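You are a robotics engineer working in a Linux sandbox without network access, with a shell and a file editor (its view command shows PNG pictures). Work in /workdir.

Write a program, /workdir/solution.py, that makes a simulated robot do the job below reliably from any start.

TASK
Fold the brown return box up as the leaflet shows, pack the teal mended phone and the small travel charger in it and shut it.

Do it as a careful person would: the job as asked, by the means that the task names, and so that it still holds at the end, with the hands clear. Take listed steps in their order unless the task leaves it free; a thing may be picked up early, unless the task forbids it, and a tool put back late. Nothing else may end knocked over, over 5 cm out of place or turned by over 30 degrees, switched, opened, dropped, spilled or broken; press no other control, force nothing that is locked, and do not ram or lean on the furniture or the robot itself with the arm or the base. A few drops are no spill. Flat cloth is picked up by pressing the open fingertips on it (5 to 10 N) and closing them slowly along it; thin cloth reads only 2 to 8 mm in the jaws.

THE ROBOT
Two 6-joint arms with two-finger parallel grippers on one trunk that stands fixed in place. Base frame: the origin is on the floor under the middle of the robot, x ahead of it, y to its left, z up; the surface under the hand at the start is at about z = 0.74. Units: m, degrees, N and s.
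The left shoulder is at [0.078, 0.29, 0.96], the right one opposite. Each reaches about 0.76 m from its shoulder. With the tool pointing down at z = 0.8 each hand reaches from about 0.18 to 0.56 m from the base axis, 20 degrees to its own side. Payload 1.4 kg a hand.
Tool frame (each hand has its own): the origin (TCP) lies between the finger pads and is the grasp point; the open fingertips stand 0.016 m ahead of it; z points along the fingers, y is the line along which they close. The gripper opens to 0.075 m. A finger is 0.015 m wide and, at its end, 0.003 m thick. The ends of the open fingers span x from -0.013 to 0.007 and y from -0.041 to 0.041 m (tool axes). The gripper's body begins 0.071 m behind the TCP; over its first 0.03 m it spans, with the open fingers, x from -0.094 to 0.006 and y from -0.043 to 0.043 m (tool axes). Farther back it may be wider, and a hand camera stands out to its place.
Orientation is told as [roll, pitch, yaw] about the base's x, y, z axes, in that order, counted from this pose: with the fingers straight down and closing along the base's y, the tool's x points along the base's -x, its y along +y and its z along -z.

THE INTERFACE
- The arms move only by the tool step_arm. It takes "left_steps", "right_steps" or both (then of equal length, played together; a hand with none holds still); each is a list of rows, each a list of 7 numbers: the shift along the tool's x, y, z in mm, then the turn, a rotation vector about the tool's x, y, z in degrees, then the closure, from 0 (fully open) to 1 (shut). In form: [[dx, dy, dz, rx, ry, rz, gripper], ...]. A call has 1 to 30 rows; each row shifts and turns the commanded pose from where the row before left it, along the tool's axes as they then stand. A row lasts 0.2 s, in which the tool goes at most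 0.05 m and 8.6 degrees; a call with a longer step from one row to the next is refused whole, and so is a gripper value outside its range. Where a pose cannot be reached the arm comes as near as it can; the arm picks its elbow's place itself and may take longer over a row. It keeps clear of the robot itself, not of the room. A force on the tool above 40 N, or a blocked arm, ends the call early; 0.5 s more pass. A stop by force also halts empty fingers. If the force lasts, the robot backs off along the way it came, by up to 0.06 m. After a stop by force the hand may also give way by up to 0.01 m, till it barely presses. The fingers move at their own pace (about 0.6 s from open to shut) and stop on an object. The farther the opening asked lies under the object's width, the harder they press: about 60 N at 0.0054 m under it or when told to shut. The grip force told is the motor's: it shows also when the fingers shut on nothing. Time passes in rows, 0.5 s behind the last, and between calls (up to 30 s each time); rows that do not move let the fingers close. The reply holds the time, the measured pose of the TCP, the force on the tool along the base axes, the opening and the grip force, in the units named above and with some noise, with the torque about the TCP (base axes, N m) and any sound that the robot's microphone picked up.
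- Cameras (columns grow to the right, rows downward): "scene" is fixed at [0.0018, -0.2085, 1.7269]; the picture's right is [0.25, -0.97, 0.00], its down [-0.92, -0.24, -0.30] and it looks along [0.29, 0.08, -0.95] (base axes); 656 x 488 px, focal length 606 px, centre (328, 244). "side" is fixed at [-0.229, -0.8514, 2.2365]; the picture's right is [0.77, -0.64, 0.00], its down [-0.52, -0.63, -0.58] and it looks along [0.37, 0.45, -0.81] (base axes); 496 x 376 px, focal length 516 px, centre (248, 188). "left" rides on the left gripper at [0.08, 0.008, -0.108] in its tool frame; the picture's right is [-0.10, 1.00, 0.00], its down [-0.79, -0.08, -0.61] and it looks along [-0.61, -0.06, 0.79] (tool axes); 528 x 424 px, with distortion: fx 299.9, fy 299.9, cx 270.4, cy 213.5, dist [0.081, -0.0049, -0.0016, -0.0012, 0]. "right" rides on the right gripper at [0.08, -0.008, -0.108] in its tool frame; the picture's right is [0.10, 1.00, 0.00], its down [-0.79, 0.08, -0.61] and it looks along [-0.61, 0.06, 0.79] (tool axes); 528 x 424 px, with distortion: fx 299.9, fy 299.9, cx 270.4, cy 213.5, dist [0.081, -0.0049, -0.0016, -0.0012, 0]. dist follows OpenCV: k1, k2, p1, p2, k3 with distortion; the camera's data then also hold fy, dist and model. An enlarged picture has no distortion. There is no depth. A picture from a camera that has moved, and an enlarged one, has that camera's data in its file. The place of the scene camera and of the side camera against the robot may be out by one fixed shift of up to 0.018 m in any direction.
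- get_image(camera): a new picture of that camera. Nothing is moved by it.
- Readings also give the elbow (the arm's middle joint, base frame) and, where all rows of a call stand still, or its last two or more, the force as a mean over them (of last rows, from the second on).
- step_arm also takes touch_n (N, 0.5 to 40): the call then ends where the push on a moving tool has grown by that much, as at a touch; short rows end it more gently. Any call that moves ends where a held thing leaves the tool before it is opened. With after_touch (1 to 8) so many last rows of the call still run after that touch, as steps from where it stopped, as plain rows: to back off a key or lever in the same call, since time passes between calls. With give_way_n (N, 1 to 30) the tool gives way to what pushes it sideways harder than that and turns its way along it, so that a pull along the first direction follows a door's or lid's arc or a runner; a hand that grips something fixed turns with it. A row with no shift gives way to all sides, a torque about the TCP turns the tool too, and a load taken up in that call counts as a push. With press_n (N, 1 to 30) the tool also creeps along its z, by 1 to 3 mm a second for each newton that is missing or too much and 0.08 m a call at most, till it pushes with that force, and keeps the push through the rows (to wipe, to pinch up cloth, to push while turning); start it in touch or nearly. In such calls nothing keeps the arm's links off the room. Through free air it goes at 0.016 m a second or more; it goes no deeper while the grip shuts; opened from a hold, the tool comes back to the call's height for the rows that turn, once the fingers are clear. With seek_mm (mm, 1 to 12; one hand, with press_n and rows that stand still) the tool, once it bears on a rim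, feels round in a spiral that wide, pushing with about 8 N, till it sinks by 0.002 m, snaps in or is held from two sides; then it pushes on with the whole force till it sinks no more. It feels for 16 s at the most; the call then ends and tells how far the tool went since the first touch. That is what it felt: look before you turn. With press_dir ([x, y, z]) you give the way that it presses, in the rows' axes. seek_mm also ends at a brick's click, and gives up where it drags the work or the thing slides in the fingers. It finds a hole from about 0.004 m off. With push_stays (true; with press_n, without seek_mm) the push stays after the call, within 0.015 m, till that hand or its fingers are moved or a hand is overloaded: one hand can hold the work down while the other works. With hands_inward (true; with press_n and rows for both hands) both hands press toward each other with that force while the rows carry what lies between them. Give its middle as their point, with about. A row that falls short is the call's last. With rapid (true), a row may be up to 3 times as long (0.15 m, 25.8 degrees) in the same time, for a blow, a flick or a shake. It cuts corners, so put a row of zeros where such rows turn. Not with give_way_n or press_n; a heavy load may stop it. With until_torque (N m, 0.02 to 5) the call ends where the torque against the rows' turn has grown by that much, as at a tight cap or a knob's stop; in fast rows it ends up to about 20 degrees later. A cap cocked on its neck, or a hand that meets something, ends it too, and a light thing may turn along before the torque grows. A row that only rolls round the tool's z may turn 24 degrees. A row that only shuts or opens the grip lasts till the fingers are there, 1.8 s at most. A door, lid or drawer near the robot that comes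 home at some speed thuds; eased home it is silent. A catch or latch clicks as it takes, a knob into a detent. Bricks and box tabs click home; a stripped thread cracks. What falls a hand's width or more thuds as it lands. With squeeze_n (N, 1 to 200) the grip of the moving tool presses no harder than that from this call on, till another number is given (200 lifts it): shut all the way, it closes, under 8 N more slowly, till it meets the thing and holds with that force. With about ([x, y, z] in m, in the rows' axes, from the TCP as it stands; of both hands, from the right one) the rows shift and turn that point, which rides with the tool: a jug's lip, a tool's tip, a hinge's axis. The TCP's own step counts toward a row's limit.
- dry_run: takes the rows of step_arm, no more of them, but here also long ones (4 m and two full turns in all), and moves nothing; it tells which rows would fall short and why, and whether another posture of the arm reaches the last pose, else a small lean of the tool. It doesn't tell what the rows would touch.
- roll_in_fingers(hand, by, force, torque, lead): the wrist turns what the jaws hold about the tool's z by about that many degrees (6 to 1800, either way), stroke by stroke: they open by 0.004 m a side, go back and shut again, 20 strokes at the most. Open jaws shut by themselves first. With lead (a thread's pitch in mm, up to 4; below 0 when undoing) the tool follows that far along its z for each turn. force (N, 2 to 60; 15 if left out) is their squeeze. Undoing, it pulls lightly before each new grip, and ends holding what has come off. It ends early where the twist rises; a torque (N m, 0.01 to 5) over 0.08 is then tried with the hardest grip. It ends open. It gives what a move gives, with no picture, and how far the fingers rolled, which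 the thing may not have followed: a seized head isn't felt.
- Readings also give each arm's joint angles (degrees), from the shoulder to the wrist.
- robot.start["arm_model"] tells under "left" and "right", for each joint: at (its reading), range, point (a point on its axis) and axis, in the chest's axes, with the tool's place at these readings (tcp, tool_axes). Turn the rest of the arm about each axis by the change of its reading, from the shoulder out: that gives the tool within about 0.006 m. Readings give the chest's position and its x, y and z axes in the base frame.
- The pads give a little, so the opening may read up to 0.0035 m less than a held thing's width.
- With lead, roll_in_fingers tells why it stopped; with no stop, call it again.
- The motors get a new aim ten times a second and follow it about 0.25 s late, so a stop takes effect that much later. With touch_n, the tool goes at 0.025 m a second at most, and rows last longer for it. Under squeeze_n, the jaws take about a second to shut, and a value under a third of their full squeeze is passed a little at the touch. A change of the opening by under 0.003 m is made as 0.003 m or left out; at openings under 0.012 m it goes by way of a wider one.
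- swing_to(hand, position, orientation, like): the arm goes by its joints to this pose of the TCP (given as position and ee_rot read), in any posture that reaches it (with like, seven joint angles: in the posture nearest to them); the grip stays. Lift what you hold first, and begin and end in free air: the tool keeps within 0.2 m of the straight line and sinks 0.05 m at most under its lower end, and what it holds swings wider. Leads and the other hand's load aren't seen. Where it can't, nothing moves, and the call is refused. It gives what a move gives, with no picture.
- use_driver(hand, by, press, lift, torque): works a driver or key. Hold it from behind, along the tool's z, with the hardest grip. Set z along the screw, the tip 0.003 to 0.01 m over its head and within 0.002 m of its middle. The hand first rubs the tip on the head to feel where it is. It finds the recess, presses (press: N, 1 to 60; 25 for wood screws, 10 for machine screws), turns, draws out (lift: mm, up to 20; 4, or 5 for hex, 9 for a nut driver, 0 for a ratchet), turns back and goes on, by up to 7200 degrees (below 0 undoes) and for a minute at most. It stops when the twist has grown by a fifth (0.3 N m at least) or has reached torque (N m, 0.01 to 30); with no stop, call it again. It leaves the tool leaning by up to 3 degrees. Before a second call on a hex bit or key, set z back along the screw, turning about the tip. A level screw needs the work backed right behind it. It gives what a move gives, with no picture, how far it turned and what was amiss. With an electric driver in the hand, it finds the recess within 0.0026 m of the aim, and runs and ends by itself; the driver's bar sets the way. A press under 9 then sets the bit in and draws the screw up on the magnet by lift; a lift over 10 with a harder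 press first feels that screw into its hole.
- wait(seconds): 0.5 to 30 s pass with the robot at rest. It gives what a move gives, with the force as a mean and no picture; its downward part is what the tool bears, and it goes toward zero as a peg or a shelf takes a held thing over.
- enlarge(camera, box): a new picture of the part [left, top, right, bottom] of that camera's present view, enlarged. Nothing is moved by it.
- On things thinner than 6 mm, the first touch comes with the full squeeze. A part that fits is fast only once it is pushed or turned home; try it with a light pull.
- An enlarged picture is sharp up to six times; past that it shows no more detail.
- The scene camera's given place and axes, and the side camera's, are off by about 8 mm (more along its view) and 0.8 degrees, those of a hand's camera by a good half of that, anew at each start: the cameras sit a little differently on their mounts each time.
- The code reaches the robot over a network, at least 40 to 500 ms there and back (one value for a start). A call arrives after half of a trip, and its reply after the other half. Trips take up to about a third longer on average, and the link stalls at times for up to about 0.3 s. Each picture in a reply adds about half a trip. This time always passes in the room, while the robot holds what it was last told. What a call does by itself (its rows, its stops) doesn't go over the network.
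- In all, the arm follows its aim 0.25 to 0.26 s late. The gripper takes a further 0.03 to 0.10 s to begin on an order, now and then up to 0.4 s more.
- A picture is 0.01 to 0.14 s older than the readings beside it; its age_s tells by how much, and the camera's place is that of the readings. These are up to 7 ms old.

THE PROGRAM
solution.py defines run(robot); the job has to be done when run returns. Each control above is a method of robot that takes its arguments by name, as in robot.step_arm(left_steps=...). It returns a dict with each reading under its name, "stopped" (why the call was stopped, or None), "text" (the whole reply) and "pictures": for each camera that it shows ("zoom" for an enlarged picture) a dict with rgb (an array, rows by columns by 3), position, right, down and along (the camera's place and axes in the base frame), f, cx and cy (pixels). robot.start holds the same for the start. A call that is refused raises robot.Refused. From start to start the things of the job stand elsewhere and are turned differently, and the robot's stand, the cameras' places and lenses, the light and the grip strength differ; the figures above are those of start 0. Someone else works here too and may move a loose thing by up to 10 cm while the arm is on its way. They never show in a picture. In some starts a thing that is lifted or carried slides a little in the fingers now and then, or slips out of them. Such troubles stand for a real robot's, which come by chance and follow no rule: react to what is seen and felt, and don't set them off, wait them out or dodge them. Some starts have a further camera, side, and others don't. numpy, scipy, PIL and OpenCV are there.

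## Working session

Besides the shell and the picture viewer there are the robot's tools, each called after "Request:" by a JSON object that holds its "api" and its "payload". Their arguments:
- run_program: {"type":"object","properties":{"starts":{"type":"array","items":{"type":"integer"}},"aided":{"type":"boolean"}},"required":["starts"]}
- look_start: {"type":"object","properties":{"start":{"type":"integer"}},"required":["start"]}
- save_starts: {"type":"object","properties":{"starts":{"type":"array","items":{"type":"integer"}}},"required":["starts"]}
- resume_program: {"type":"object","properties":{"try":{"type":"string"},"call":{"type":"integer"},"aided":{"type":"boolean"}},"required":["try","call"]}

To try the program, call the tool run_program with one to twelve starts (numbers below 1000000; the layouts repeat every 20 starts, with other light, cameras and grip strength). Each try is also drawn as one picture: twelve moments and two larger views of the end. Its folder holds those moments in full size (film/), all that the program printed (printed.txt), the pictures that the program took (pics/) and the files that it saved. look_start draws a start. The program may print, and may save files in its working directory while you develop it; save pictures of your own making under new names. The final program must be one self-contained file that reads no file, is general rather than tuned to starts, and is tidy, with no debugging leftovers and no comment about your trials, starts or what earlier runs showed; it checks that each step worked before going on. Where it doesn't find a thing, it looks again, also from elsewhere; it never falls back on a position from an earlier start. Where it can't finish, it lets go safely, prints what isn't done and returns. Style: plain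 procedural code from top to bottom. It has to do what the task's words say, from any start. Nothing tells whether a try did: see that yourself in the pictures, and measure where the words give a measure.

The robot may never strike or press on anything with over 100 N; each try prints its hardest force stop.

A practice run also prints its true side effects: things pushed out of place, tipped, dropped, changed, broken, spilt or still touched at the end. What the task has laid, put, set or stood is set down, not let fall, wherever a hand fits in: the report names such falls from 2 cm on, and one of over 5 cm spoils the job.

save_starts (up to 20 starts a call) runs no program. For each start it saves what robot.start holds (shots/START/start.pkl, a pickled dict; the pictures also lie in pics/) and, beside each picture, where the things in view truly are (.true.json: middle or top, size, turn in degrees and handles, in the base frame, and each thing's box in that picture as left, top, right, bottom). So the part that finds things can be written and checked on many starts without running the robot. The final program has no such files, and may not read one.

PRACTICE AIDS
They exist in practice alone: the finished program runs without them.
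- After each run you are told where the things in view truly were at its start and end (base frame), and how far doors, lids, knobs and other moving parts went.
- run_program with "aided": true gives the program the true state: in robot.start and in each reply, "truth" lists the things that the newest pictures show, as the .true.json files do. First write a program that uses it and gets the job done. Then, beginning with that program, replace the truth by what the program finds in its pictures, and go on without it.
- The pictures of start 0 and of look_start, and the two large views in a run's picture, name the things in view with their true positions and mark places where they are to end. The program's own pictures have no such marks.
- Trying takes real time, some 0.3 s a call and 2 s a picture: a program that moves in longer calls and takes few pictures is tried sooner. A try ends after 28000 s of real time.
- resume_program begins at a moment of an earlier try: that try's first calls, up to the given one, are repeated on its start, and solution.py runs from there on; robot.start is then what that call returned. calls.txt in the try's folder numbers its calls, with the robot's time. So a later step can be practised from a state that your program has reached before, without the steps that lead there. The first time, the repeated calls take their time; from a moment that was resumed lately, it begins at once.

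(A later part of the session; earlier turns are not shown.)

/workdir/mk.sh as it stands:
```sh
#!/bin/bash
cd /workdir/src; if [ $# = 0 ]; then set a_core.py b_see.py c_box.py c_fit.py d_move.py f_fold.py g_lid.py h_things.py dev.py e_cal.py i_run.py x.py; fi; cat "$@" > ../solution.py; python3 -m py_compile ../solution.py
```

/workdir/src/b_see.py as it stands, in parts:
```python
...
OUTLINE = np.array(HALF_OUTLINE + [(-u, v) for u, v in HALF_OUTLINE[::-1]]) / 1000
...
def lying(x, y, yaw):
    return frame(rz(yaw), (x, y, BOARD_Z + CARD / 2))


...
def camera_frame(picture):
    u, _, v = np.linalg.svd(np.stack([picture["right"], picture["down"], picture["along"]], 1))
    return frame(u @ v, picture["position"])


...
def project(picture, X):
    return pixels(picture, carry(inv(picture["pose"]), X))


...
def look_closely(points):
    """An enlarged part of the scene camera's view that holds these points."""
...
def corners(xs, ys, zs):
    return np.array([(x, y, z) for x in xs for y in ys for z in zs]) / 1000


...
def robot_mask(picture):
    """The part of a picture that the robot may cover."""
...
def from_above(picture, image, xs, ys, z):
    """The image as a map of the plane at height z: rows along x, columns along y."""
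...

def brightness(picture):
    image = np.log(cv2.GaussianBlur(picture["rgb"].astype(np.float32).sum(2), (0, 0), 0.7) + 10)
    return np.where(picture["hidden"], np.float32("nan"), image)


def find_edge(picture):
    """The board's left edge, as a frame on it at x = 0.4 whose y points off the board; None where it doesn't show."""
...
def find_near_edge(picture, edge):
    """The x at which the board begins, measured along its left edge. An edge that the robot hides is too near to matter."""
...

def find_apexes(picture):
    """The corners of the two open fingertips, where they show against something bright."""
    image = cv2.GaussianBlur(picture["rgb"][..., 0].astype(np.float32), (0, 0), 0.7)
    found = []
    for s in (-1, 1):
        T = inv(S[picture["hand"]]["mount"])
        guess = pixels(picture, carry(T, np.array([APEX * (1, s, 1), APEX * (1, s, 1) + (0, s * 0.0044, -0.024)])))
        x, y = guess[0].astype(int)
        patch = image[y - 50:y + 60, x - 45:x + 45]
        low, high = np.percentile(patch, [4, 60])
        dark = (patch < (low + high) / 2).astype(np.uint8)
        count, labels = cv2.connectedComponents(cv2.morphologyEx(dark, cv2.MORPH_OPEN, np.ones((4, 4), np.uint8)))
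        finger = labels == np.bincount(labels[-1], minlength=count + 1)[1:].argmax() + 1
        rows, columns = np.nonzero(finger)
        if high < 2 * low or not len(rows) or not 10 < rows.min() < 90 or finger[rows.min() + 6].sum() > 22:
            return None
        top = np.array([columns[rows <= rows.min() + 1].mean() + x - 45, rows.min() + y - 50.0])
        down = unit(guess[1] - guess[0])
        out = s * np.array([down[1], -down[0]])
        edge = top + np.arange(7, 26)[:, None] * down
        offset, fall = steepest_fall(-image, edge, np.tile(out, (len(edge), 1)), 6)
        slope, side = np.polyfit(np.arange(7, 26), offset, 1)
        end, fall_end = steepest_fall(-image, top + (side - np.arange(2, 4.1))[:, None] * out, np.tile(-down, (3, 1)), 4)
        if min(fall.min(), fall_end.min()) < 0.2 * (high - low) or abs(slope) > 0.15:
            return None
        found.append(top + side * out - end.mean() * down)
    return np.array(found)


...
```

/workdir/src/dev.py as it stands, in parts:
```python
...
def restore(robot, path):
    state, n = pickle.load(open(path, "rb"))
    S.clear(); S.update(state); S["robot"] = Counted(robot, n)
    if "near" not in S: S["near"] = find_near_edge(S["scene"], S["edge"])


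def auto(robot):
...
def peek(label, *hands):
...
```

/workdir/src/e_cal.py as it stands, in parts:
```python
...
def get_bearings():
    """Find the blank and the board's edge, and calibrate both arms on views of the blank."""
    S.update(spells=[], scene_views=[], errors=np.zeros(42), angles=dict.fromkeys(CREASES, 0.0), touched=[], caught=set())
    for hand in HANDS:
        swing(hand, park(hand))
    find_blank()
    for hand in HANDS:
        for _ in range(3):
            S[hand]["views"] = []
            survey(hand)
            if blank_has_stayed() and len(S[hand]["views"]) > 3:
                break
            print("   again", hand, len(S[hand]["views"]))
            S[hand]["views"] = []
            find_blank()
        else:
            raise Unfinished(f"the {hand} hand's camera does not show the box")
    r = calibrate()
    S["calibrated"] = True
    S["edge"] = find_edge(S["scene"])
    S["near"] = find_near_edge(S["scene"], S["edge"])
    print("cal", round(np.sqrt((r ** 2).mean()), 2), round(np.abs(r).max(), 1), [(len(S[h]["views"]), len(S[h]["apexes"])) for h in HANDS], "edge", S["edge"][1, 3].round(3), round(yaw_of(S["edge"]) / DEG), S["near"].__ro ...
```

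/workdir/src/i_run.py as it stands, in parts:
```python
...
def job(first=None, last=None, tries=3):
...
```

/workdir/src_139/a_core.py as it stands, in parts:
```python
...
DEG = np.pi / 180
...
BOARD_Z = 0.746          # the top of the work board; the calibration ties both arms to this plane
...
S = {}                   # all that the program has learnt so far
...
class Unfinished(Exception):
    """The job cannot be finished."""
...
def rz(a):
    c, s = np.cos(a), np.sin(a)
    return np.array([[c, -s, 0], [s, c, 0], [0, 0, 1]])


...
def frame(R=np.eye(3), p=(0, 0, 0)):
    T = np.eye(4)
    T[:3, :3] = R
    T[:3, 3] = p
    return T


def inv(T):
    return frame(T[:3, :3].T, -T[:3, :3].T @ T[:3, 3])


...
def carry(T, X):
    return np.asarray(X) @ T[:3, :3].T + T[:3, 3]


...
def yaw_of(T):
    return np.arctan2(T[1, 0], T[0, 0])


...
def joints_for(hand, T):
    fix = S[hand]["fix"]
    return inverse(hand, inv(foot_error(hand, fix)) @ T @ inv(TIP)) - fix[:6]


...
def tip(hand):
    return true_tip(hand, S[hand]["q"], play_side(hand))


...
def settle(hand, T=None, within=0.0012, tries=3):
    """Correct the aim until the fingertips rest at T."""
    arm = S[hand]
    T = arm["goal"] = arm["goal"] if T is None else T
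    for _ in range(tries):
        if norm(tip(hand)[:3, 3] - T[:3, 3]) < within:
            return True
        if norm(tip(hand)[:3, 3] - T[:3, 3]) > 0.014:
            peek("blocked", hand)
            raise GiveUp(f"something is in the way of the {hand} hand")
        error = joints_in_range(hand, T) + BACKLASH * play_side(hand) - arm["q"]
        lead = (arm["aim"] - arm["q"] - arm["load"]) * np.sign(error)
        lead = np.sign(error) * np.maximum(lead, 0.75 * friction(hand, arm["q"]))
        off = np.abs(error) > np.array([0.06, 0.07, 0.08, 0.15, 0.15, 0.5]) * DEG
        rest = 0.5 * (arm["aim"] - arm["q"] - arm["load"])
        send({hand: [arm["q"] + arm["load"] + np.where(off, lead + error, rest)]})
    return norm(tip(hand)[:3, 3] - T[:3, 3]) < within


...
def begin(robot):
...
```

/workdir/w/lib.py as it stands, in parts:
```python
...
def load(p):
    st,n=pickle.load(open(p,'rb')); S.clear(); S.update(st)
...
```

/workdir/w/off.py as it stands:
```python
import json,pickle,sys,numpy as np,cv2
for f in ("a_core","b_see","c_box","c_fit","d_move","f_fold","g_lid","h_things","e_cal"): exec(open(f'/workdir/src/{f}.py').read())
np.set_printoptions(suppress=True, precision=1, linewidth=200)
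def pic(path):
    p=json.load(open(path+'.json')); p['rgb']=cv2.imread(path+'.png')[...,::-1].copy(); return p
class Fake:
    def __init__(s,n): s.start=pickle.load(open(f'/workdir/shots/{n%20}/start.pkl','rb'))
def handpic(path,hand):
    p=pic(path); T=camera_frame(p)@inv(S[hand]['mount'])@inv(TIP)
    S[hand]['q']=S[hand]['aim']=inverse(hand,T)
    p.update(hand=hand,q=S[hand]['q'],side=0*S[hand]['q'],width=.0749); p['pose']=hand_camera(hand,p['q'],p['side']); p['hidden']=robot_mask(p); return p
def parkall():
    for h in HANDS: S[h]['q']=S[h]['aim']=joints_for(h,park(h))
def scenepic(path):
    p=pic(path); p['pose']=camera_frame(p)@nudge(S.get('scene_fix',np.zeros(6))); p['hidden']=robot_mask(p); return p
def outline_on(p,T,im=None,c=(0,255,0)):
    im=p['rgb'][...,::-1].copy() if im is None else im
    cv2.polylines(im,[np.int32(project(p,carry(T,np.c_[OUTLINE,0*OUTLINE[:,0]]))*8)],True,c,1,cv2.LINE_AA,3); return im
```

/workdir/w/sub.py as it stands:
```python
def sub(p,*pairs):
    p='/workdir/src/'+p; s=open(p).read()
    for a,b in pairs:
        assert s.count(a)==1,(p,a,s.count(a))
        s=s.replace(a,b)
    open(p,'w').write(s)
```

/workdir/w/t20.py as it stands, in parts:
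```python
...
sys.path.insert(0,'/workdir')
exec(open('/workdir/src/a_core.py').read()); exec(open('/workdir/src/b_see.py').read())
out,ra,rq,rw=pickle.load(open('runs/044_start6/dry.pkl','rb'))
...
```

Request:
{"api": "run_program", "payload": {"starts": [27,31,23,36], "aided": true}}

```text
start 27: the program ran to its end; ended at 72 s after 41 calls; force stops 0; side effects: none; picture: runs/141_start27/film.png
truly, at the start (base frame, m): brown return box middle [0.507, 0.18, 0.747], turned 7.0 degrees; teal mended phone middle [0.541, -0.162, 0.754], turned 64.0 degrees; brown return box inside top [0.507, 0.182, 0.749], turned 7.0 degrees; small travel charger middle [0.411, -0.083, 0.757], turned 56.0 degrees; brown return box left back ear middle [0.397, 0.247, 0.747], turned to 0.0 degrees (shut 90.0, open 0.0); brown return box left side middle [0.407, 0.167, 0.747], turned to -0.0 degrees (shut 90.0, open 0.0); brown return box left lid wing middle [0.397, 0.327, 0.747], turned to 0.0 degrees (shut 90.0, open 0.0); brown return box left front ear middle [0.418, 0.086, 0.747], turned to -0.0 degrees (shut 90.0, open 0.0); brown return box back wall middle [0.497, 0.261, 0.747], turned to 0.0 degrees (shut 90.0, open 0.0); brown return box lid middle [0.488, 0.336, 0.747], turned to -0.0 degrees (shut 90.0, open 0.0); brown return box front wall middle [0.518, 0.099, 0.747], turned to 0.0 degrees (shut 90.0, open 0.0); brown return box lid flap middle [0.479, 0.407, 0.747], turned to -0.0 degrees (shut 90.0, open 0.0); brown return box wall top middle [0.52, 0.077, 0.747], turned to 0.0 degrees (shut 90.0, open 0.0); brown return box inner wall middle [0.523, 0.054, 0.747], turned to 0.0 degrees (shut 90.0, open 0.0); brown return box right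 back ear middle [0.597, 0.273, 0.747], turned to 0.0 degrees (shut 90.0, open 0.0); brown return box right lid wing middle [0.578, 0.35, 0.747], turned to 0.0 degrees (shut 90.0, open 0.0)
truly, at the end (base frame, m): brown return box middle [0.507, 0.18, 0.747], turned 7.0 degrees; teal mended phone middle [0.541, -0.162, 0.754], turned 64.0 degrees; brown return box inside top [0.507, 0.182, 0.749], turned 7.0 degrees; small travel charger middle [0.411, -0.083, 0.757], turned 56.0 degrees; brown return box left lid wing middle [0.397, 0.327, 0.747], turned to 0.0 degrees (shut 90.0, open 0.0); brown return box lid flap middle [0.479, 0.407, 0.747], turned to -0.0 degrees (shut 90.0, open 0.0); brown return box left back ear middle [0.397, 0.247, 0.747], turned to 0.0 degrees (shut 90.0, open 0.0); brown return box lid middle [0.488, 0.336, 0.747], turned to -0.0 degrees (shut 90.0, open 0.0); brown return box back wall middle [0.497, 0.261, 0.747], turned to 0.0 degrees (shut 90.0, open 0.0); brown return box left side middle [0.407, 0.167, 0.747], turned to -0.0 degrees (shut 90.0, open 0.0)
truly, parts that move: brown return box left back ear turns from 90 (shut) to 0 (open) degrees: 0 at the start, 0 to 0 on the way, 0 at the end; brown return box left side turns from 90 (shut) to 0 (open) degrees: -0 at the start, -0 to -0 on the way, -0 at the end; brown return box left lid wing turns from 90 (shut) to 0 (open) degrees: 0 at the start, 0 to 0 on the way, 0 at the end; brown return box left front ear turns from 90 (shut) to 0 (open) degrees: -0 at the start, -0 to -0 on the way, -0 at the end; brown return box back wall turns from 90 (shut) to 0 (open) degrees: 0 at the start, 0 to 0 on the way, 0 at the end; brown return box lid turns from 90 (shut) to 0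 (open) degrees: -0 at the start, -0 to -0 on the way, -0 at the end; brown return box front wall turns from 90 (shut) to 0 (open) degrees: 0 at the start, 0 to 0 on the way, 0 at the end; brown return box lid flap turns from 90 (shut) to 0 (open) degrees: -0 at the start, -0 to -0 on the way, -0 at the end
cal 0.74 2.9 [(7, 2), (7, 2)] edge 0.136 1 0.372
Could not lay the blank by the board's edge this time: the left hand cannot reach its work
38 lay th 519,178,7
Could not lay the blank by the board's edge this time: the left hand cannot reach its work
39 lay th 519,178,7
Could not lay the blank by the board's edge this time: the left hand cannot reach its work
40 lay th 519,178,7
Could not lay the blank by the board's edge this time: the left hand cannot reach its work
41 lay th 519,178,7
NOT DONE: could not lay the blank by the board's edge

start 31: the program ran to its end; ended at 866 s after 571 calls; force stops 0; side effects: none; picture: runs/141_start31/film.png
truly, at the start (base frame, m): brown return box middle [0.503, 0.169, 0.747], turned -93.0 degrees; teal mended phone middle [0.51, -0.158, 0.754], turned 116.0 degrees; brown return box inside top [0.504, 0.169, 0.749], turned -93.0 degrees; small travel charger middle [0.405, -0.106, 0.757], turned 83.0 degrees; brown return box left front ear middle [0.426, 0.274, 0.747], turned to -0.0 degrees (shut 90.0, open 0.0); brown return box inner wall middle [0.376, 0.176, 0.747], turned to 0.0 degrees (shut 90.0, open 0.0); brown return box left side middle [0.508, 0.27, 0.747], turned to 0.0 degrees (shut 90.0, open 0.0); brown return box wall top middle [0.399, 0.175, 0.747], turned to 0.0 degrees (shut 90.0, open 0.0); brown return box front wall middle [0.421, 0.174, 0.747], turned to -0.0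 degrees (shut 90.0, open 0.0)
truly, at the end (base frame, m): brown return box middle [0.393, 0.166, 0.747], turned -2.0 degrees; teal mended phone middle [0.511, -0.158, 0.754], turned 116.0 degrees; brown return box inside top [0.393, 0.168, 0.749], turned -2.0 degrees; small travel charger middle [0.405, -0.106, 0.757], turned 83.0 degrees; brown return box left lid wing middle [0.307, 0.329, 0.747], turned to 0.0 degrees (shut 90.0, open 0.0); brown return box lid flap middle [0.4, 0.395, 0.747], turned to 0.0 degrees (shut 90.0, open 0.0); brown return box lid middle [0.398, 0.323, 0.747], turned to -0.3 degrees (shut 90.0, open 0.0); brown return box left back ear middle [0.328, 0.225, 0.773], turned to 92.8 degrees (shut 90.0, open 0.0); brown return box back wall middle [0.395, 0.247, 0.748], turned to 0.1 degrees (shut 90.0, open 0.0); brown return box left side middle [0.305, 0.169, 0.766], turned to 71.7 degrees (shut 90.0, open 0.0); brown return box right lid wing middle [0.489, 0.323, 0.748], turned to 1.1 degrees (shut 90.0, open 0.0); brown return box right back ear middle [0.476, 0.228, 0.776], turned to 72.8 degrees (shut 90.0, open 0.0); brown return box left front ear middle [0.326, 0.107, 0.773], turned to 82.1 degrees (shut 90.0, open 0.0)
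truly, parts that move: brown return box left front ear turns from 90 (shut) to 0 (open) degrees: -0 at the start, -2 to 147.2 on the way, 82.1 at the end; brown return box inner wall turns from 90 (shut) to 0 (open) degrees: 0 at the start, 0 to 0.8 on the way, 0.2 at the end; brown return box left side turns from 90 (shut) to 0 (open) degrees: 0 at the start, -0.9 to 135.4 on the way, 71.7 at the end; brown return box wall top turns from 90 (shut) to 0 (open) degrees: 0 at the start, -0.2 to 0.2 on the way, 0 at the end; brown return box front wall turns from 90 (shut) to 0 (open) degrees: -0 at the start, -1.4 to 1.2 on the way, 0 at the end; brown return box right front ear turns from 90 (shut) to 0 (open) degrees: -0 at the start, -0 to 147.3 on the way, 78.9 at the end; brown return box right side turns from 90 (shut) to 0 (open) degrees: 0 at the start, 0 to 93.4 on the way, 42.7 at the end; brown return box back wall turns from 90 (shut) to 0 (open) degrees: -0 at the start, -1.4 to 2.1 on the way, 0.1 at the end
cal 0.75 2.3 [(7, 3), (7, 5)] edge 0.304 -3 0.323
54 lay th 380,217,-101
69 lay th 368,236,-92 TILT 1
f 6.3 r 28 124 first 370,237,-92 Rside 51(50)
141 lay th 364,245,-96
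r 28 184 first 364,244,-96
r 28 229 first 363,244,-96 ERR [-2.  -0.7  0.1]
248 move t 399,257,22
266 move t 413,266,85 ERR [-2.   0.1  0.4]
283 move t 417,265,87 ERR [-2.5  0.5  0.1]
f 5.6 r 14 339 second 418,270,88 ERR [-2.2  0.6  0.2] Lside 74(75)
357 move t 371,173,-2
[e robot's body] 469 ears 372,174,-2 LfrE 80(82) LbkE 92(93) RfrE 78 RbkE 93(92)
f 3.5 f 3.5 SHORT ['left row 2 (row 2: the arm would meet the other arm; short by 0.022 m and 0.0 degrees)']
Could not front this time: a hand could not get to its place
SHORT ['left row 1 (row 1: the arm would meet the other arm; short by 0.02 m and 2.0 degrees)']
SHORT ['left row 1 (row 1: the arm would meet the other arm; short by 0.027 m and 2.0 degrees)']
SHORT ['right row 1 (row 1: the arm would meet the other arm; short by 0.007 m and 1.0 degrees)']
571 front 386,168,-2 inner 8 Rside 44 RbkE 72(73)
NOT DONE: could not front

start 23: the program ran to its end; ended at 725 s after 407 calls; force stops 0; side effects: none; picture: runs/141_start23/film.png
truly, at the start (base frame, m): brown return box middle [0.36, 0.168, 0.747], turned -36.0 degrees; teal mended phone middle [0.382, -0.218, 0.754], turned -21.0 degrees; brown return box inside top [0.361, 0.169, 0.749], turned -36.0 degrees; small travel charger middle [0.432, -0.121, 0.757], turned 101.0 degrees; brown return box front wall middle [0.313, 0.102, 0.747], turned to -0.0 degrees (shut 90.0, open 0.0); brown return box wall top middle [0.299, 0.083, 0.747], turned to 0.0 degrees (shut 90.0, open 0.0); brown return box inner wall middle [0.286, 0.065, 0.747], turned to 0.0 degrees (shut 90.0, open 0.0); brown return box left front ear middle [0.23, 0.16, 0.747], turned to 0.0 degrees (shut 90.0, open 0.0); brown return box left side middle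 [0.278, 0.227, 0.747], turned to 0.0 degrees (shut 90.0, open 0.0); brown return box right front ear middle [0.394, 0.042, 0.747], turned to -0.0 degrees (shut 90.0, open 0.0); brown return box right side middle [0.442, 0.109, 0.747], turned to -0.0 degrees (shut 90.0, open 0.0); brown return box back wall middle [0.407, 0.234, 0.747], turned to 0.0 degrees (shut 90.0, open 0.0); brown return box left back ear middle [0.325, 0.292, 0.747], turned to 0.0 degrees (shut 90.0, open 0.0); brown return box right back ear middle [0.489, 0.174, 0.747], turned to 0.0 degrees (shut 90.0, open 0.0); brown return box lid middle [0.452, 0.296, 0.747], turned to -0.0 degrees (shut 90.0, open 0.0); brown return box left lid wing middle [0.379, 0.351, 0.747], turned to 0.0 degrees (shut 90.0, open 0.0)
truly, at the end (base frame, m): brown return box middle [0.365, 0.166, 0.748], turned -1.0 degrees; teal mended phone middle [0.382, -0.218, 0.754], turned -21.0 degrees; brown return box inside top [0.365, 0.168, 0.749], turned -1.0 degrees; small travel charger middle [0.432, -0.121, 0.757], turned 101.0 degrees; brown return box left lid wing middle [0.278, 0.328, 0.747], turned to -0.1 degrees (shut 90.0, open 0.0); brown return box lid flap middle [0.371, 0.395, 0.746], turned to 0.0 degrees (shut 90.0, open 0.0); brown return box lid middle [0.369, 0.323, 0.747], turned to -0.4 degrees (shut 90.0, open 0.0); brown return box left back ear middle [0.3, 0.224, 0.773], turned to 95.5 degrees (shut 90.0, open 0.0); brown return box back wall middle [0.367, 0.247, 0.747], turned to -0.2 degrees (shut 90.0, open 0.0); brown return box right lid wing middle [0.461, 0.324, 0.747], turned to 1.4 degrees (shut 90.0, open 0.0); brown return box left side middle [0.278, 0.168, 0.766], turned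 to 71.6 degrees (shut 90.0, open 0.0); brown return box right back ear middle [0.434, 0.221, 0.773], turned to 94.3 degrees (shut 90.0, open 0.0); brown return box left front ear middle [0.299, 0.105, 0.773], turned to 78.7 degrees (shut 90.0, open 0.0); brown return box right side middle [0.453, 0.164, 0.766], turned to 70.6 degrees (shut 90.0, open 0.0)
truly, parts that move: brown return box front wall turns from 90 (shut) to 0 (open) degrees: -0 at the start, -1.1 to 2.8 on the way, 0.1 at the end; brown return box wall top turns from 90 (shut) to 0 (open) degrees: 0 at the start, -0.2 to 1.1 on the way, -0.2 at the end; brown return box inner wall turns from 90 (shut) to 0 (open) degrees: 0 at the start, 0 to 0.7 on the way, 0.2 at the end; brown return box left front ear turns from 90 (shut) to 0 (open) degrees: 0 at the start, -2.2 to 140.3 on the way, 78.7 at the end; brown return box left side turns from 90 (shut) to 0 (open) degrees: 0 at the start, -2.8 to 135.4 on the way, 71.6 at the end; brown return box right front ear turns from 90 (shut) to 0 (open) degrees: -0 at the start, -0.5 to 146.9 on the way, 79.9 at the end; brown return box right side turns from 90 (shut) to 0 (open) degrees: -0 at the start, -0 to 130 on the way, 70.6 at the end; brown return box back wall turns from 90 (shut) to 0 (open) degrees: 0 at the start, -1.3 to 2.8 on the way, -0.2 at the end
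cal 0.72 2.3 [(7, 3), (7, 7)] edge 0.244 0 0.196
54 lay th 373,157,-89
71 lay th 368,158,-90
f 5.6 r 42 131 first 372,164,-90 Rside 70
150 move t m95/100 399,245,-24 TILT 1 Rside 62
169 move t 377,227,59 ERR [0.8 1.8 0.8] TILT 2 Rside 75(70)
187 move t 400,195,85
204 move t 420,200,90
f 5.6 r 14 261 second 420,204,91 Lside 73(75)
279 move t 384,169,-2
385 ears 385,173,-1 LfrE 76(79) LbkE 96(96) RfrE 78 RbkE 96(94)
blocked l[68 22 19] w2 F[1 1 3] box-13-5-0t0 | LfrE 79, Lside 72, RfrE 80, Rside 88 
Could not front this time: something is in the way of the left hand
407 front 367,168,-1 inner 7
NOT DONE: could not front

start 36: the program ran to its end; ended at 667 s after 452 calls; force stops 0; side effects: none; picture: runs/141_start36/film.png
truly, at the start (base frame, m): brown return box middle [0.427, 0.083, 0.747], turned -48.0 degrees; teal mended phone middle [0.303, -0.234, 0.754], turned 26.0 degrees; brown return box inside top [0.428, 0.084, 0.749], turned -48.0 degrees; small travel charger middle [0.311, -0.324, 0.757], turned 176.0 degrees; black work board middle [0.479, -0.204, 0.743], turned -91.0 degrees; brown return box left back ear middle [0.42, 0.212, 0.747], turned to 0.0 degrees (shut 90.0, open 0.0); brown return box left lid wing middle [0.485, 0.257, 0.747], turned to 0.0 degrees (shut 90.0, open 0.0); brown return box right front ear middle [0.432, -0.048, 0.747], turned to -0.0 degrees (shut 90.0, open 0.0); leaflet middle [0.634, -0.353, 0.879], turned -91.0 degrees; brown return box left side middle [0.359, 0.158, 0.747], turned to 0.0 degrees (shut 90.0, open 0.0); brown return box inner wall middle [0.332, -0.002, 0.747], turned to 0.0 degrees (shut 90.0, open 0.0); brown return box wall top middle [0.349, 0.013, 0.747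], turned to 0.0 degrees (shut 90.0, open 0.0); brown return box left front ear middle [0.298, 0.103, 0.747], turned to 0.0 degrees (shut 90.0, open 0.0); brown return box front wall middle [0.366, 0.029, 0.747], turned to -0.0 degrees (shut 90.0, open 0.0); brown return box right side middle [0.494, 0.007, 0.747], turned to -0.0 degrees (shut 90.0, open 0.0); brown return box lid middle [0.544, 0.187, 0.747], turned to -0.0 degrees (shut 90.0, open 0.0)
truly, at the end (base frame, m): brown return box middle [0.373, 0.073, 0.748], turned 1.0 degrees; teal mended phone middle [0.303, -0.234, 0.754], turned 26.0 degrees; brown return box inside top [0.373, 0.075, 0.749], turned 1.0 degrees; small travel charger middle [0.311, -0.324, 0.757], turned 176.0 degrees; brown return box lid flap middle [0.369, 0.302, 0.744], turned to 0.0 degrees (shut 90.0, open 0.0); brown return box left lid wing middle [0.279, 0.231, 0.746], turned to 0.1 degrees (shut 90.0, open 0.0); brown return box lid middle [0.37, 0.23, 0.746], turned to -0.4 degrees (shut 90.0, open 0.0); brown return box left back ear middle [0.304, 0.13, 0.774], turned to 90.9 degrees (shut 90.0, open 0.0); brown return box right lid wing middle [0.461, 0.234, 0.746], turned to 1.2 degrees (shut 90.0, open 0.0); brown return box back wall middle [0.371, 0.154, 0.747], turned to -0.8 degrees (shut 90.0, open 0.0); black work board middle [0.479, -0.203, 0.743], turned -91.0 degrees; leaflet middle [0.634, -0.353, 0.879], turned -91.0 degrees
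truly, parts that move: brown return box left back ear turns from 90 (shut) to 0 (open) degrees: 0 at the start, -1 to 168.5 on the way, 90.9 at the end; brown return box left lid wing turns from 90 (shut) to 0 (open) degrees: 0 at the start, 0 to 0.1 on the way, 0.1 at the end; brown return box right front ear turns from 90 (shut) to 0 (open) degrees: -0 at the start, -1 to 145.5 on the way, 76.9 at the end; brown return box left side turns from 90 (shut) to 0 (open) degrees: 0 at the start, -2.8 to 134.3 on the way, 68.8 at the end; brown return box inner wall turns from 90 (shut) to 0 (open) degrees: 0 at the start, 0 to 0.6 on the way, 0.1 at the end; brown return box wall top turns from 90 (shut) to 0 (open) degrees: 0 at the start, -0.2 to 0.3 on the way, -0.1 at the end; brown return box left front ear turns from 90 (shut) to 0 (open) degrees: 0 at the start, -1 to 144.4 on the way, 77.8 at the end; brown return box front wall turns from 90 (shut) to 0 (open) degrees: -0 at the start, -0.8 to 1.5 on the way, 0 at the end
cal 0.65 2.7 [(7, 4), (7, 5)] edge 0.134 -2 0.229
54 lay th 375,49,-91
71 lay th 368,48,-92
88 lay th 363,47,-92
105 lay th 365,51,-92
f 4.9 r 58 164 first 370,58,-93 Rside 72
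181 move t 392,73,-14
200 move t 409,90,86
218 move t 418,90,88
f 5.6 r 50 275 second 420,96,90 Lside 69
292 move t 376,66,1
395 ears 376,68,1 LfrE 76 LbkE 90(91) RfrE 75 RbkE 91
blocked l[ 91 -99   5] w32 F[-3  2  0] box+1+0-0t0 | LfrE 78, Lside 69, RfrE 77, Rside 70 
Could not ears this time: something is in the way of the left hand
422 ears 376,68,1
blocked l[ 93 -95   4] w32 F[-1  1  0] box+1+0-0t0 | LfrE 78, Lside 69, RfrE 77, Rside 70 
Could not ears this time: something is in the way of the left hand
452 ears 376,68,1
NOT DONE: could not ears
```

```bash
cd /workdir; cat > w/t53.py <<'E'
exec(open('/workdir/w/off.py').read())
st,n=pickle.load(open(f'/workdir/runs/{sys.argv[1]}/ck_cal.pkl','rb')); S.update(st)
p=S['scene']; E=find_edge(p); print(E[1,3], yaw_of(E)/DEG)
xs,ys=np.arange(0.15,0.9,0.001),np.arange(-0.3,0.6,0.001)
v=np.stack([from_above(p,np.where(p['hidden'],0.5,1).astype(np.float32)*p['rgb'][...,c],xs,ys,BOARD_Z) for c in range(3)],-1)
cv2.imwrite('/workdir/w/m.png',np.uint8(np.nan_to_num(v))[::-1,::-1,::-1])
E
python3 w/t53.py 141_start27
```

```text
0.13627400994300842 0.5532300108195313
```

View /workdir/w/m.png

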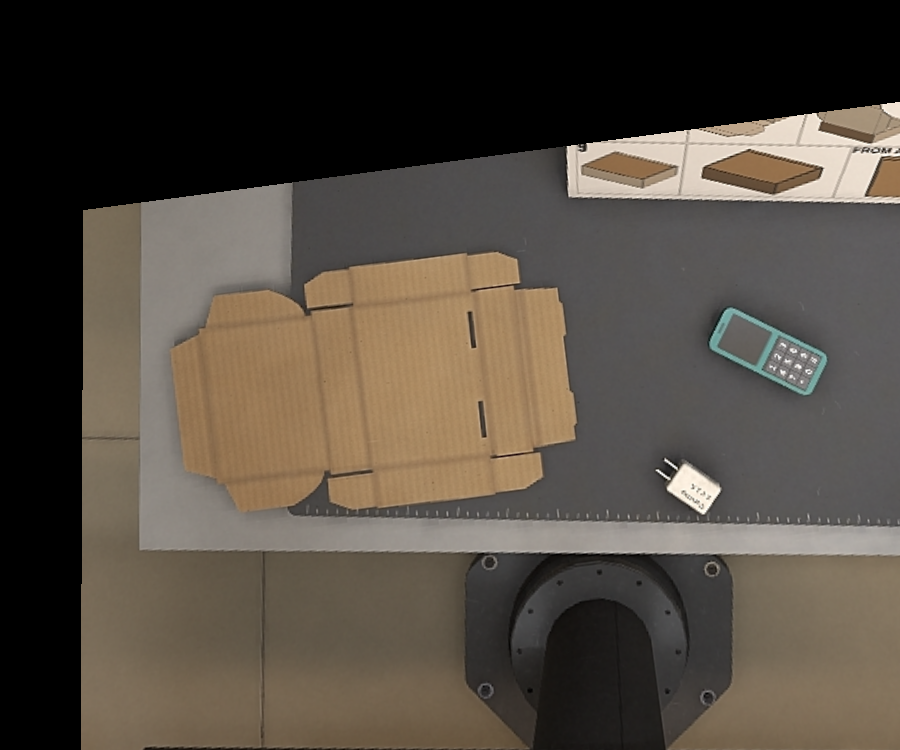

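```bash
cd /workdir && python3 - <<'E'
import sys,re; sys.path.insert(0,'w')
from sub import sub
p='/workdir/src/b_see.py'
s=open(p).read()
a=s.index('def brightness(picture):'); b=s.index('def find_apexes(picture):')
s=s[:a]+'''def find_edge(picture, image, T, along, across, slopes):
    """The line along T's x at which the board gives way to the bright table on its +y side: a frame on it, or None."""
    view = from_above({**picture, "pose": inv(T) @ picture["pose"]}, image, along, across, 0)
    dark = np.maximum(np.roll(view, 12, 1), np.roll(view, 30, 1)) < 0.25
    rise = np.clip(np.nan_to_num(np.roll(view, -3, 1) - np.roll(view, 3, 1)), 0, 0.4) * (dark & (np.roll(view, -8, 1) > 0.2))
    rows = np.arange(len(along))
    lines = np.vstack([np.arange(30, len(across) - 10)[:, None] + np.int32(np.round(slope * along * 1000)) for slope in slopes])
    lines = np.clip(lines, 8, len(across) - 9)
    scores = rise[rows, lines].sum(1)
    if scores.max() < 3:
        return None
    columns = lines[scores.argmax()]
    near = rise[rows[:, None], columns[:, None] + np.arange(-7, 8)] ** 2
    good = near.max(1) > 0.4 * np.percentile(near.max(1)[near.max(1) > 0], 70)
    found = (across[columns] + near @ np.arange(-7, 8) / np.maximum(near.sum(1), 1e-9) / 1000)[good]
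    dx, dy, x, y = cv2.fitLine(np.float32(np.c_[along[good], found] * 1000), cv2.DIST_WELSCH, 1.0, 0.01, 0.001).ravel()
    slope = np.clip(dy / dx, min(slopes), max(slopes))
    return T @ frame(rz(np.arctan(slope)), (0, (y - x * slope) / 1000, 0))


def find_board(picture):
    """A frame on the board's left edge at about x = 0.4, whose y points off the board, and the x at which the board begins.
    A near edge that the robot hides is too near to matter."""
    image = np.log(cv2.GaussianBlur(picture["rgb"].astype(np.float32).sum(2), (0, 0), 0.7) + 10)
    blank = np.zeros(image.shape, np.uint8)
    cv2.fillPoly(blank, [np.int32(project(picture, carry(S["box"], np.c_[OUTLINE, 0 * OUTLINE[:, 0]])))], 1)
    image[picture["hidden"] | (cv2.dilate(blank, np.ones((11, 11), np.uint8)) > 0)] = np.nan
    image -= np.nanpercentile(from_above(picture, image, np.arange(0.38, 0.52, 0.004), np.arange(-0.25, 0.12, 0.004), BOARD_Z), 35)
    slopes, first = np.arange(-0.16, 0.16, 0.004), -0.15
    start = frame(p=(0.4, 0, BOARD_Z))
    near = find_edge(picture, image, start @ frame(rz(90 * DEG)), np.arange(-0.33, 0.15, 0.004), np.arange(-0.08, 0.26, 0.001), slopes)
    if near is not None:
        start = start @ frame(rz(yaw_of(near) - 90 * DEG))
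        slopes, first = np.arange(-2, 3) * 0.004, (inv(start) @ near)[0, 3]
    edge = find_edge(picture, image, start, np.arange(first, first + 0.55, 0.004), np.arange(0.07, 0.46, 0.001), slopes)
    if edge is None:
        return None, None
    return edge @ frame(p=(0.4 - edge[0, 3], 0, 0)), edge[0, 3] + first


'''+s[b:]
open(p,'w').write(s)
sub('e_cal.py',('''    S["edge"] = find_edge(S["scene"])
    S["near"] = find_near_edge(S["scene"], S["edge"])
''','''    S["edge"], S["near"] = find_board(S["scene"])
    if S["edge"] is None:
        S["edge"], S["near"] = find_board(look_closely(corners((250, 750), (-100, 400), (1000 * BOARD_Z,))))
    if S["edge"] is None:
        raise Unfinished("the board's edge is not to be seen")
'''))
sub('dev.py',('''S["near"] = find_near_edge(S["scene"], S["edge"])''','''S["near"] = 0.25'''))
sub('a_core.py',('''            peek("blocked", hand)
''','''            peek("blocked", hand); print("off", (tip(hand) - T)[:3, 3] * 1000, arm["q"] / DEG, (arm["aim"] - arm["q"]) / DEG, (joints_for(hand, T) - arm["q"]) / DEG, _)
'''))
E
cat > w/t51.py <<'E'
exec(open('/workdir/w/off.py').read())
import glob
for n in range(20):
    th={}
    for f in glob.glob(f'/workdir/shots/{n}/pics/*.true.json'):
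        for t in json.load(open(f))['things']: th[t['name']]=t
    begin(Fake(n)); p=dict(Fake(n).start['pictures']['scene']); p['pose']=camera_frame(p); p['hidden']=robot_mask(p)
    b=th['brown return box']; S['box']=lying(*b['centre'][:2],b['yaw']*DEG); E,near=find_board(p)
    print(n, round(E[1,3]*1000), round(yaw_of(E)/DEG), round(near*1000), end=' | ')
print()
for f in sorted(glob.glob('/workdir/runs/1*/ck_cal.pkl')):
    st,n=pickle.load(open(f,'rb')); S.clear(); S.update(st); E,near=find_board(S['scene'])
    print(f.split('/')[-2], round(S['edge'][1,3]*1000), round(E[1,3]*1000), round(yaw_of(S['edge'])/DEG,1), round(yaw_of(E)/DEG,1), round(near*1000), end=' | ')
E
python3 w/t51.py
```

```text
0 184 -3 206 | 1 248 0 288 | 2 325 0 297 | 3 245 -1 187 | 4 228 -1 234 | 5 356 2 256 | 6 217 3 216 | 7 300 -2 374 | 8 211 0 328 | 9 211 -1 251 | 10 351 0 203 | 11 307 -3 340 | 12 345 1 249 | 13 177 1 250 | 14 186 5 270 | 15 168 -1 180 | 16 155 -1 235 | 17 234 0 322 | 18 165 6 244 | 19 323 -5 348 | 
109_start0 199 199 -2.4 -2.5 213 | 109_start13 188 194 1.6 -0.0 272 | 109_start2 342 342 0.1 0.1 296 | 109_start5 348 348 2.9 2.9 251 | 115_start2 342 342 0.1 0.1 296 | 115_start20 200 201 -2.4 -2.5 214 | 115_start5 348 348 2.9 2.9 250 | 115_start8 213 213 0.4 0.4 328 | 141_start23 244 244 0.4 0.4 197 | 141_start27 136 310 0.6 -0.5 383 | 141_start31 304 305 -3.0 -3.1 325 | 141_start36 134 134 -1.9 -1.9 230 | 
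```

```bash
cd /workdir && python3 - <<'E'
import sys,re; sys.path.insert(0,'w')
from sub import sub
sub('b_see.py',('if scores.max() < 3:','if scores.max() < least:'),('along, across, slopes):','along, across, slopes, least):'),
('np.arange(-0.08, 0.26, 0.001), slopes)','np.arange(-0.08, 0.26, 0.001), slopes, 14)'),('np.arange(0.07, 0.46, 0.001), slopes)','np.arange(0.07, 0.46, 0.001), slopes, 3)'))
E
python3 w/t51.py; cat > src/x.py <<'E'


def run(robot):
    at = auto(robot)
    S["edge"], S["near"] = find_board(S["scene"])
    S["peeks"] = ["blocked"]
    S["mute"] = ["inner", "top"]
    S["trace"] = None
    job("ears", "front", 1)
E
./mk.sh
```

```text
0 184 -3 206 | 1 248 0 288 | 2 325 0 297 | 3 243 0 250 | 4 228 -1 234 | 5 356 2 256 | 6 217 3 216 | 7 300 -2 374 | 8 211 0 328 | 9 211 -1 251 | 10 352 0 250 | 11 307 -3 340 | 12 345 1 249 | 13 177 1 250 | 14 186 5 270 | 15 168 -1 180 | 16 155 -1 235 | 17 234 0 322 | 18 165 6 244 | 19 323 -5 348 | 
109_start0 199 199 -2.4 -2.5 213 | 109_start13 188 188 1.6 1.6 250 | 109_start2 342 342 0.1 0.1 296 | 109_start5 348 348 2.9 2.9 251 | 115_start2 342 342 0.1 0.1 296 | 115_start20 200 201 -2.4 -2.5 214 | 115_start5 348 348 2.9 2.9 250 | 115_start8 213 213 0.4 0.4 328 | 141_start23 244 244 0.4 0.4 197 | 141_start27 136 310 0.6 -0.5 383 | 141_start31 304 305 -3.0 -3.1 325 | 141_start36 134 134 -1.9 -1.9 230 | 
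```

Request:
{"api": "resume_program", "payload": {"try": "141_start36", "call": 395, "aided": true}}

```text
start 36: the program ran to its end; ended at 827 s after 175 calls; force stops 0; side effects: none; picture: runs/142_start36/film.png
truly, at the start (base frame, m): brown return box middle [0.427, 0.083, 0.747], turned -48.0 degrees; teal mended phone middle [0.303, -0.234, 0.754], turned 26.0 degrees; brown return box inside top [0.428, 0.084, 0.749], turned -48.0 degrees; small travel charger middle [0.311, -0.324, 0.757], turned 176.0 degrees; black work board middle [0.479, -0.204, 0.743], turned -91.0 degrees; brown return box left back ear middle [0.42, 0.212, 0.747], turned to 0.0 degrees (shut 90.0, open 0.0); brown return box left lid wing middle [0.485, 0.257, 0.747], turned to 0.0 degrees (shut 90.0, open 0.0); brown return box right front ear middle [0.432, -0.048, 0.747], turned to -0.0 degrees (shut 90.0, open 0.0); leaflet middle [0.634, -0.353, 0.879], turned -91.0 degrees; brown return box left side middle [0.359, 0.158, 0.747], turned to 0.0 degrees (shut 90.0, open 0.0); brown return box inner wall middle [0.332, -0.002, 0.747], turned to 0.0 degrees (shut 90.0, open 0.0); brown return box wall top middle [0.349, 0.013, 0.747], turned to 0.0 degrees (shut 90.0, open 0.0); brown return box left front ear middle [0.298, 0.103, 0.747], turned to 0.0 degrees (shut 90.0, open 0.0); brown return box front wall middle [0.366, 0.029, 0.747], turned to -0.0 degrees (shut 90.0, open 0.0); brown return box right side middle [0.494, 0.007, 0.747], turned to -0.0 degrees (shut 90.0, open 0.0); brown return box lid middle [0.544, 0.187, 0.747], turned to -0.0 degrees (shut 90.0, open 0.0)
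truly, at the end (base frame, m): brown return box middle [0.249, -0.429, 0.757], turned -5.0 degrees; teal mended phone middle [0.303, -0.234, 0.754], turned 26.0 degrees; brown return box inside top [0.248, -0.428, 0.759], turned -5.0 degrees; small travel charger middle [0.311, -0.324, 0.757], turned 176.0 degrees; brown return box inner wall middle [0.235, -0.496, 0.796], turned to 58.9 degrees (shut 90.0, open 0.0); brown return box wall top middle [0.235, -0.515, 0.786], turned to 50.2 degrees (shut 90.0, open 0.0); brown return box right front ear middle [0.3, -0.497, 0.79], turned to 83.2 degrees (shut 90.0, open 0.0); brown return box right side middle [0.329, -0.438, 0.793], turned to 76.8 degrees (shut 90.0, open 0.0); brown return box front wall middle [0.239, -0.503, 0.768], turned to 52.4 degrees (shut 90.0, open 0.0); brown return box right back ear middle [0.311, -0.378, 0.797], turned to 90.5 degrees (shut 90.0, open 0.0); brown return box left front ear middle [0.178, -0.487, 0.765], turned to 80.1 degrees (shut 90.0, open 0.0); brown return box left back ear middle [0.187, -0.367, 0.771], turned to 90.4 degrees (shut 90.0, open 0.0); brown return box left side middle [0.161, -0.422, 0.76], turned to 78.1 degrees (shut 90.0, open 0.0); brown return box back wall middle [0.255, -0.348, 0.762], turned to 0.2 degrees (shut 90.0, open 0.0); brown return box lid middle [0.262, -0.273, 0.766], turned to -0.6 degrees (shut 90.0, open 0.0); brown return box right lid wing middle [0.351, -0.279, 0.784], turned to 1.2 degrees (shut 90.0, open 0.0)
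truly, parts that move: brown return box left back ear turns from 90 (shut) to 0 (open) degrees: 0 at the start, -1 to 168.5 on the way, 90.4 at the end; brown return box left lid wing turns from 90 (shut) to 0 (open) degrees: 0 at the start, 0 to 0.1 on the way, 0.1 at the end; brown return box right front ear turns from 90 (shut) to 0 (open) degrees: -0 at the start, -1 to 149.6 on the way, 83.2 at the end; brown return box left side turns from 90 (shut) to 0 (open) degrees: 0 at the start, -2.8 to 134.3 on the way, 78.1 at the end; brown return box inner wall turns from 90 (shut) to 0 (open) degrees: 0 at the start, 0 to 109.3 on the way, 58.9 at the end; brown return box wall top turns from 90 (shut) to 0 (open) degrees: 0 at the start, -0.2 to 97.7 on the way, 50.2 at the end; brown return box left front ear turns from 90 (shut) to 0 (open) degrees: 0 at the start, -1 to 144.4 on the way, 80.1 at the end; brown return box front wall turns from 90 (shut) to 0 (open) degrees: -0 at the start, -0.8 to 91.7 on the way, 52.4 at the end
431 ears 376,68,1 RfrE 82
f 5.6 f 5.6 SHORT ['left row 2 (row 2: the arm would meet the other arm; short by 0.021 m and 0.0 degrees)']
Could not front this time: a hand could not get to its place
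SHORT ['left row 1 (row 1: the arm would meet the other arm; short by 0.023 m and 2.0 degrees)']
SHORT ['left row 1 (row 1: the arm would meet the other arm; short by 0.026 m and 2.0 degrees)']
555 front m73/100 413,370,-1 ERR [174.6 792.9  10. ] TILT 39 fr 90(87) top 89(70!) inner 91(84!) Lside 0(87!) LfrE 61(89!) Rside 1(87!) RfrE 116(89!)
556 front m2/95 421,502,120 ERR [182.3 925.  130.5] TILT 39 fr 39(87!) top 3(70!) inner 0(84!) Lside 0(87!) LfrE 33(89!) Rside 10(87!) RfrE 43(89!)
562 front m10/100 626,470,129 ERR [386.7 893.5 139.5] TILT 39 fr 124(87!) top 89(70!) inner 91(84!) Lside 3(87!) LfrE 61(89!) LbkE 0(90!) Lwing 124(0!) Rside 72(87!) RfrE 0(89!) RbkE 1(91!) Rwing 72(1!)
563 front m7/96 438,481,112 ERR [198.6 904.5 122.5] TILT 39 fr 34(87!) top 3(70!) inner 2(84!) Lside 0(87!) LfrE 30(89!) LbkE 0(90!) Rside 16(87!) RfrE 44(89!) RbkE 0(91!) Rwing 27(1!)
570 front m29/93 426,428,94 ERR [181.7 859.8  99.5] TILT 12 fr 26(52!) top 3(50!) inner 0(59!) Lside 2(78!) LfrE 19(80!) LbkE 0(90!) Rside 20(77!) RfrE 27(83!) RbkE 0(90!) Rwing 23(1!)
NOT DONE: the box is not to be made out
```

Request:
{"api": "resume_program", "payload": {"try": "141_start23", "call": 385, "aided": true}}

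```text
start 23: the program ran to its end; ended at 851 s after 103 calls; force stops 0; side effects: none; picture: runs/143_start23/film.png
truly, at the start (base frame, m): brown return box middle [0.36, 0.168, 0.747], turned -36.0 degrees; teal mended phone middle [0.382, -0.218, 0.754], turned -21.0 degrees; brown return box inside top [0.361, 0.169, 0.749], turned -36.0 degrees; small travel charger middle [0.432, -0.121, 0.757], turned 101.0 degrees; brown return box front wall middle [0.313, 0.102, 0.747], turned to -0.0 degrees (shut 90.0, open 0.0); brown return box wall top middle [0.299, 0.083, 0.747], turned to 0.0 degrees (shut 90.0, open 0.0); brown return box inner wall middle [0.286, 0.065, 0.747], turned to 0.0 degrees (shut 90.0, open 0.0); brown return box left front ear middle [0.23, 0.16, 0.747], turned to 0.0 degrees (shut 90.0, open 0.0); brown return box left side middle [0.278, 0.227, 0.747], turned to 0.0 degrees (shut 90.0, open 0.0); brown return box right front ear middle [0.394, 0.042, 0.747], turned to -0.0 degrees (shut 90.0, open 0.0); brown return box right side middle [0.442, 0.109, 0.747], turned to -0.0 degrees (shut 90.0, open 0.0); brown return box back wall middle [0.407, 0.234, 0.747], turned to 0.0 degrees (shut 90.0, open 0.0); brown return box left back ear middle [0.325, 0.292, 0.747], turned to 0.0 degrees (shut 90.0, open 0.0); brown return box right back ear middle [0.489, 0.174, 0.747], turned to 0.0 degrees (shut 90.0, open 0.0); brown return box lid middle [0.452, 0.296, 0.747], turned to -0.0 degrees (shut 90.0, open 0.0); brown return box left lid wing middle [0.379, 0.351, 0.747], turned to 0.0 degrees (shut 90.0, open 0.0)
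truly, at the end (base frame, m): brown return box middle [0.382, 0.184, 0.747], turned -1.0 degrees; teal mended phone middle [0.382, -0.218, 0.754], turned -21.0 degrees; brown return box inside top [0.382, 0.186, 0.749], turned -1.0 degrees; small travel charger middle [0.432, -0.121, 0.757], turned 101.0 degrees; brown return box left lid wing middle [0.294, 0.346, 0.745], turned to -0.1 degrees (shut 90.0, open 0.0); brown return box lid flap middle [0.387, 0.413, 0.743], turned to 0.0 degrees (shut 90.0, open 0.0); brown return box lid middle [0.386, 0.341, 0.745], turned to -0.6 degrees (shut 90.0, open 0.0); brown return box left back ear middle [0.323, 0.242, 0.767], turned to 95.2 degrees (shut 90.0, open 0.0); brown return box back wall middle [0.384, 0.265, 0.747], turned to -1.1 degrees (shut 90.0, open 0.0); brown return box left side middle [0.3, 0.186, 0.767], turned to 88.4 degrees (shut 90.0, open 0.0); brown return box right lid wing middle [0.477, 0.342, 0.745], turned to 1.3 degrees (shut 90.0, open 0.0); brown return box right back ear middle [0.443, 0.239, 0.767], turned to 93.5 degrees (shut 90.0, open 0.0); brown return box left front ear middle [0.323, 0.127, 0.768], turned to 89.5 degrees (shut 90.0, open 0.0); brown return box wall top middle [0.381, 0.125, 0.787], turned to 79.6 degrees (shut 90.0, open 0.0); brown return box inner wall middle [0.381, 0.129, 0.769], turned to 99.1 degrees (shut 90.0, open 0.0); brown return box right side middle [0.464, 0.182, 0.767], turned to 88.4 degrees (shut 90.0, open 0.0)
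truly, parts that move: brown return box front wall turns from 90 (shut) to 0 (open) degrees: -0 at the start, -1.1 to 91.8 on the way, 89.3 at the end; brown return box wall top turns from 90 (shut) to 0 (open) degrees: 0 at the start, -0.2 to 97.9 on the way, 79.6 at the end; brown return box inner wall turns from 90 (shut) to 0 (open) degrees: 0 at the start, 0 to 109.6 on the way, 99.1 at the end; brown return box left front ear turns from 90 (shut) to 0 (open) degrees: 0 at the start, -2.2 to 140.3 on the way, 89.5 at the end; brown return box left side turns from 90 (shut) to 0 (open) degrees: 0 at the start, -2.8 to 135.4 on the way, 88.4 at the end; brown return box right front ear turns from 90 (shut) to 0 (open) degrees: -0 at the start, -0.5 to 146.9 on the way, 89.5 at the end; brown return box right side turns from 90 (shut) to 0 (open) degrees: -0 at the start, -0 to 130 on the way, 88.4 at the end; brown return box back wall turns from 90 (shut) to 0 (open) degrees: 0 at the start, -1.3 to 2.8 on the way, -1.1 at the end
f 6.3 f 6.3 >> 470 click, click SHORT ['left row 2 (row 2: the arm would meet the other arm; short by 0.008 m and 0.0 degrees)']
SHORT ['left row 1 (row 1: the arm would meet the other arm; short by 0.039 m and 2.0 degrees)']
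Could not front this time: a hand could not get to its place
SHORT ['left row 1 (row 1: the arm would meet the other arm; short by 0.024 m and 2.0 degrees)']
SHORT ['left row 1 (row 1: the arm would meet the other arm; short by 0.028 m and 2.0 degrees)']
SHORT ['left row 4 (row 4: the arm would meet the other arm; short by 0.014 m and 0.0 degrees)']
488 front 384,187,-1
```

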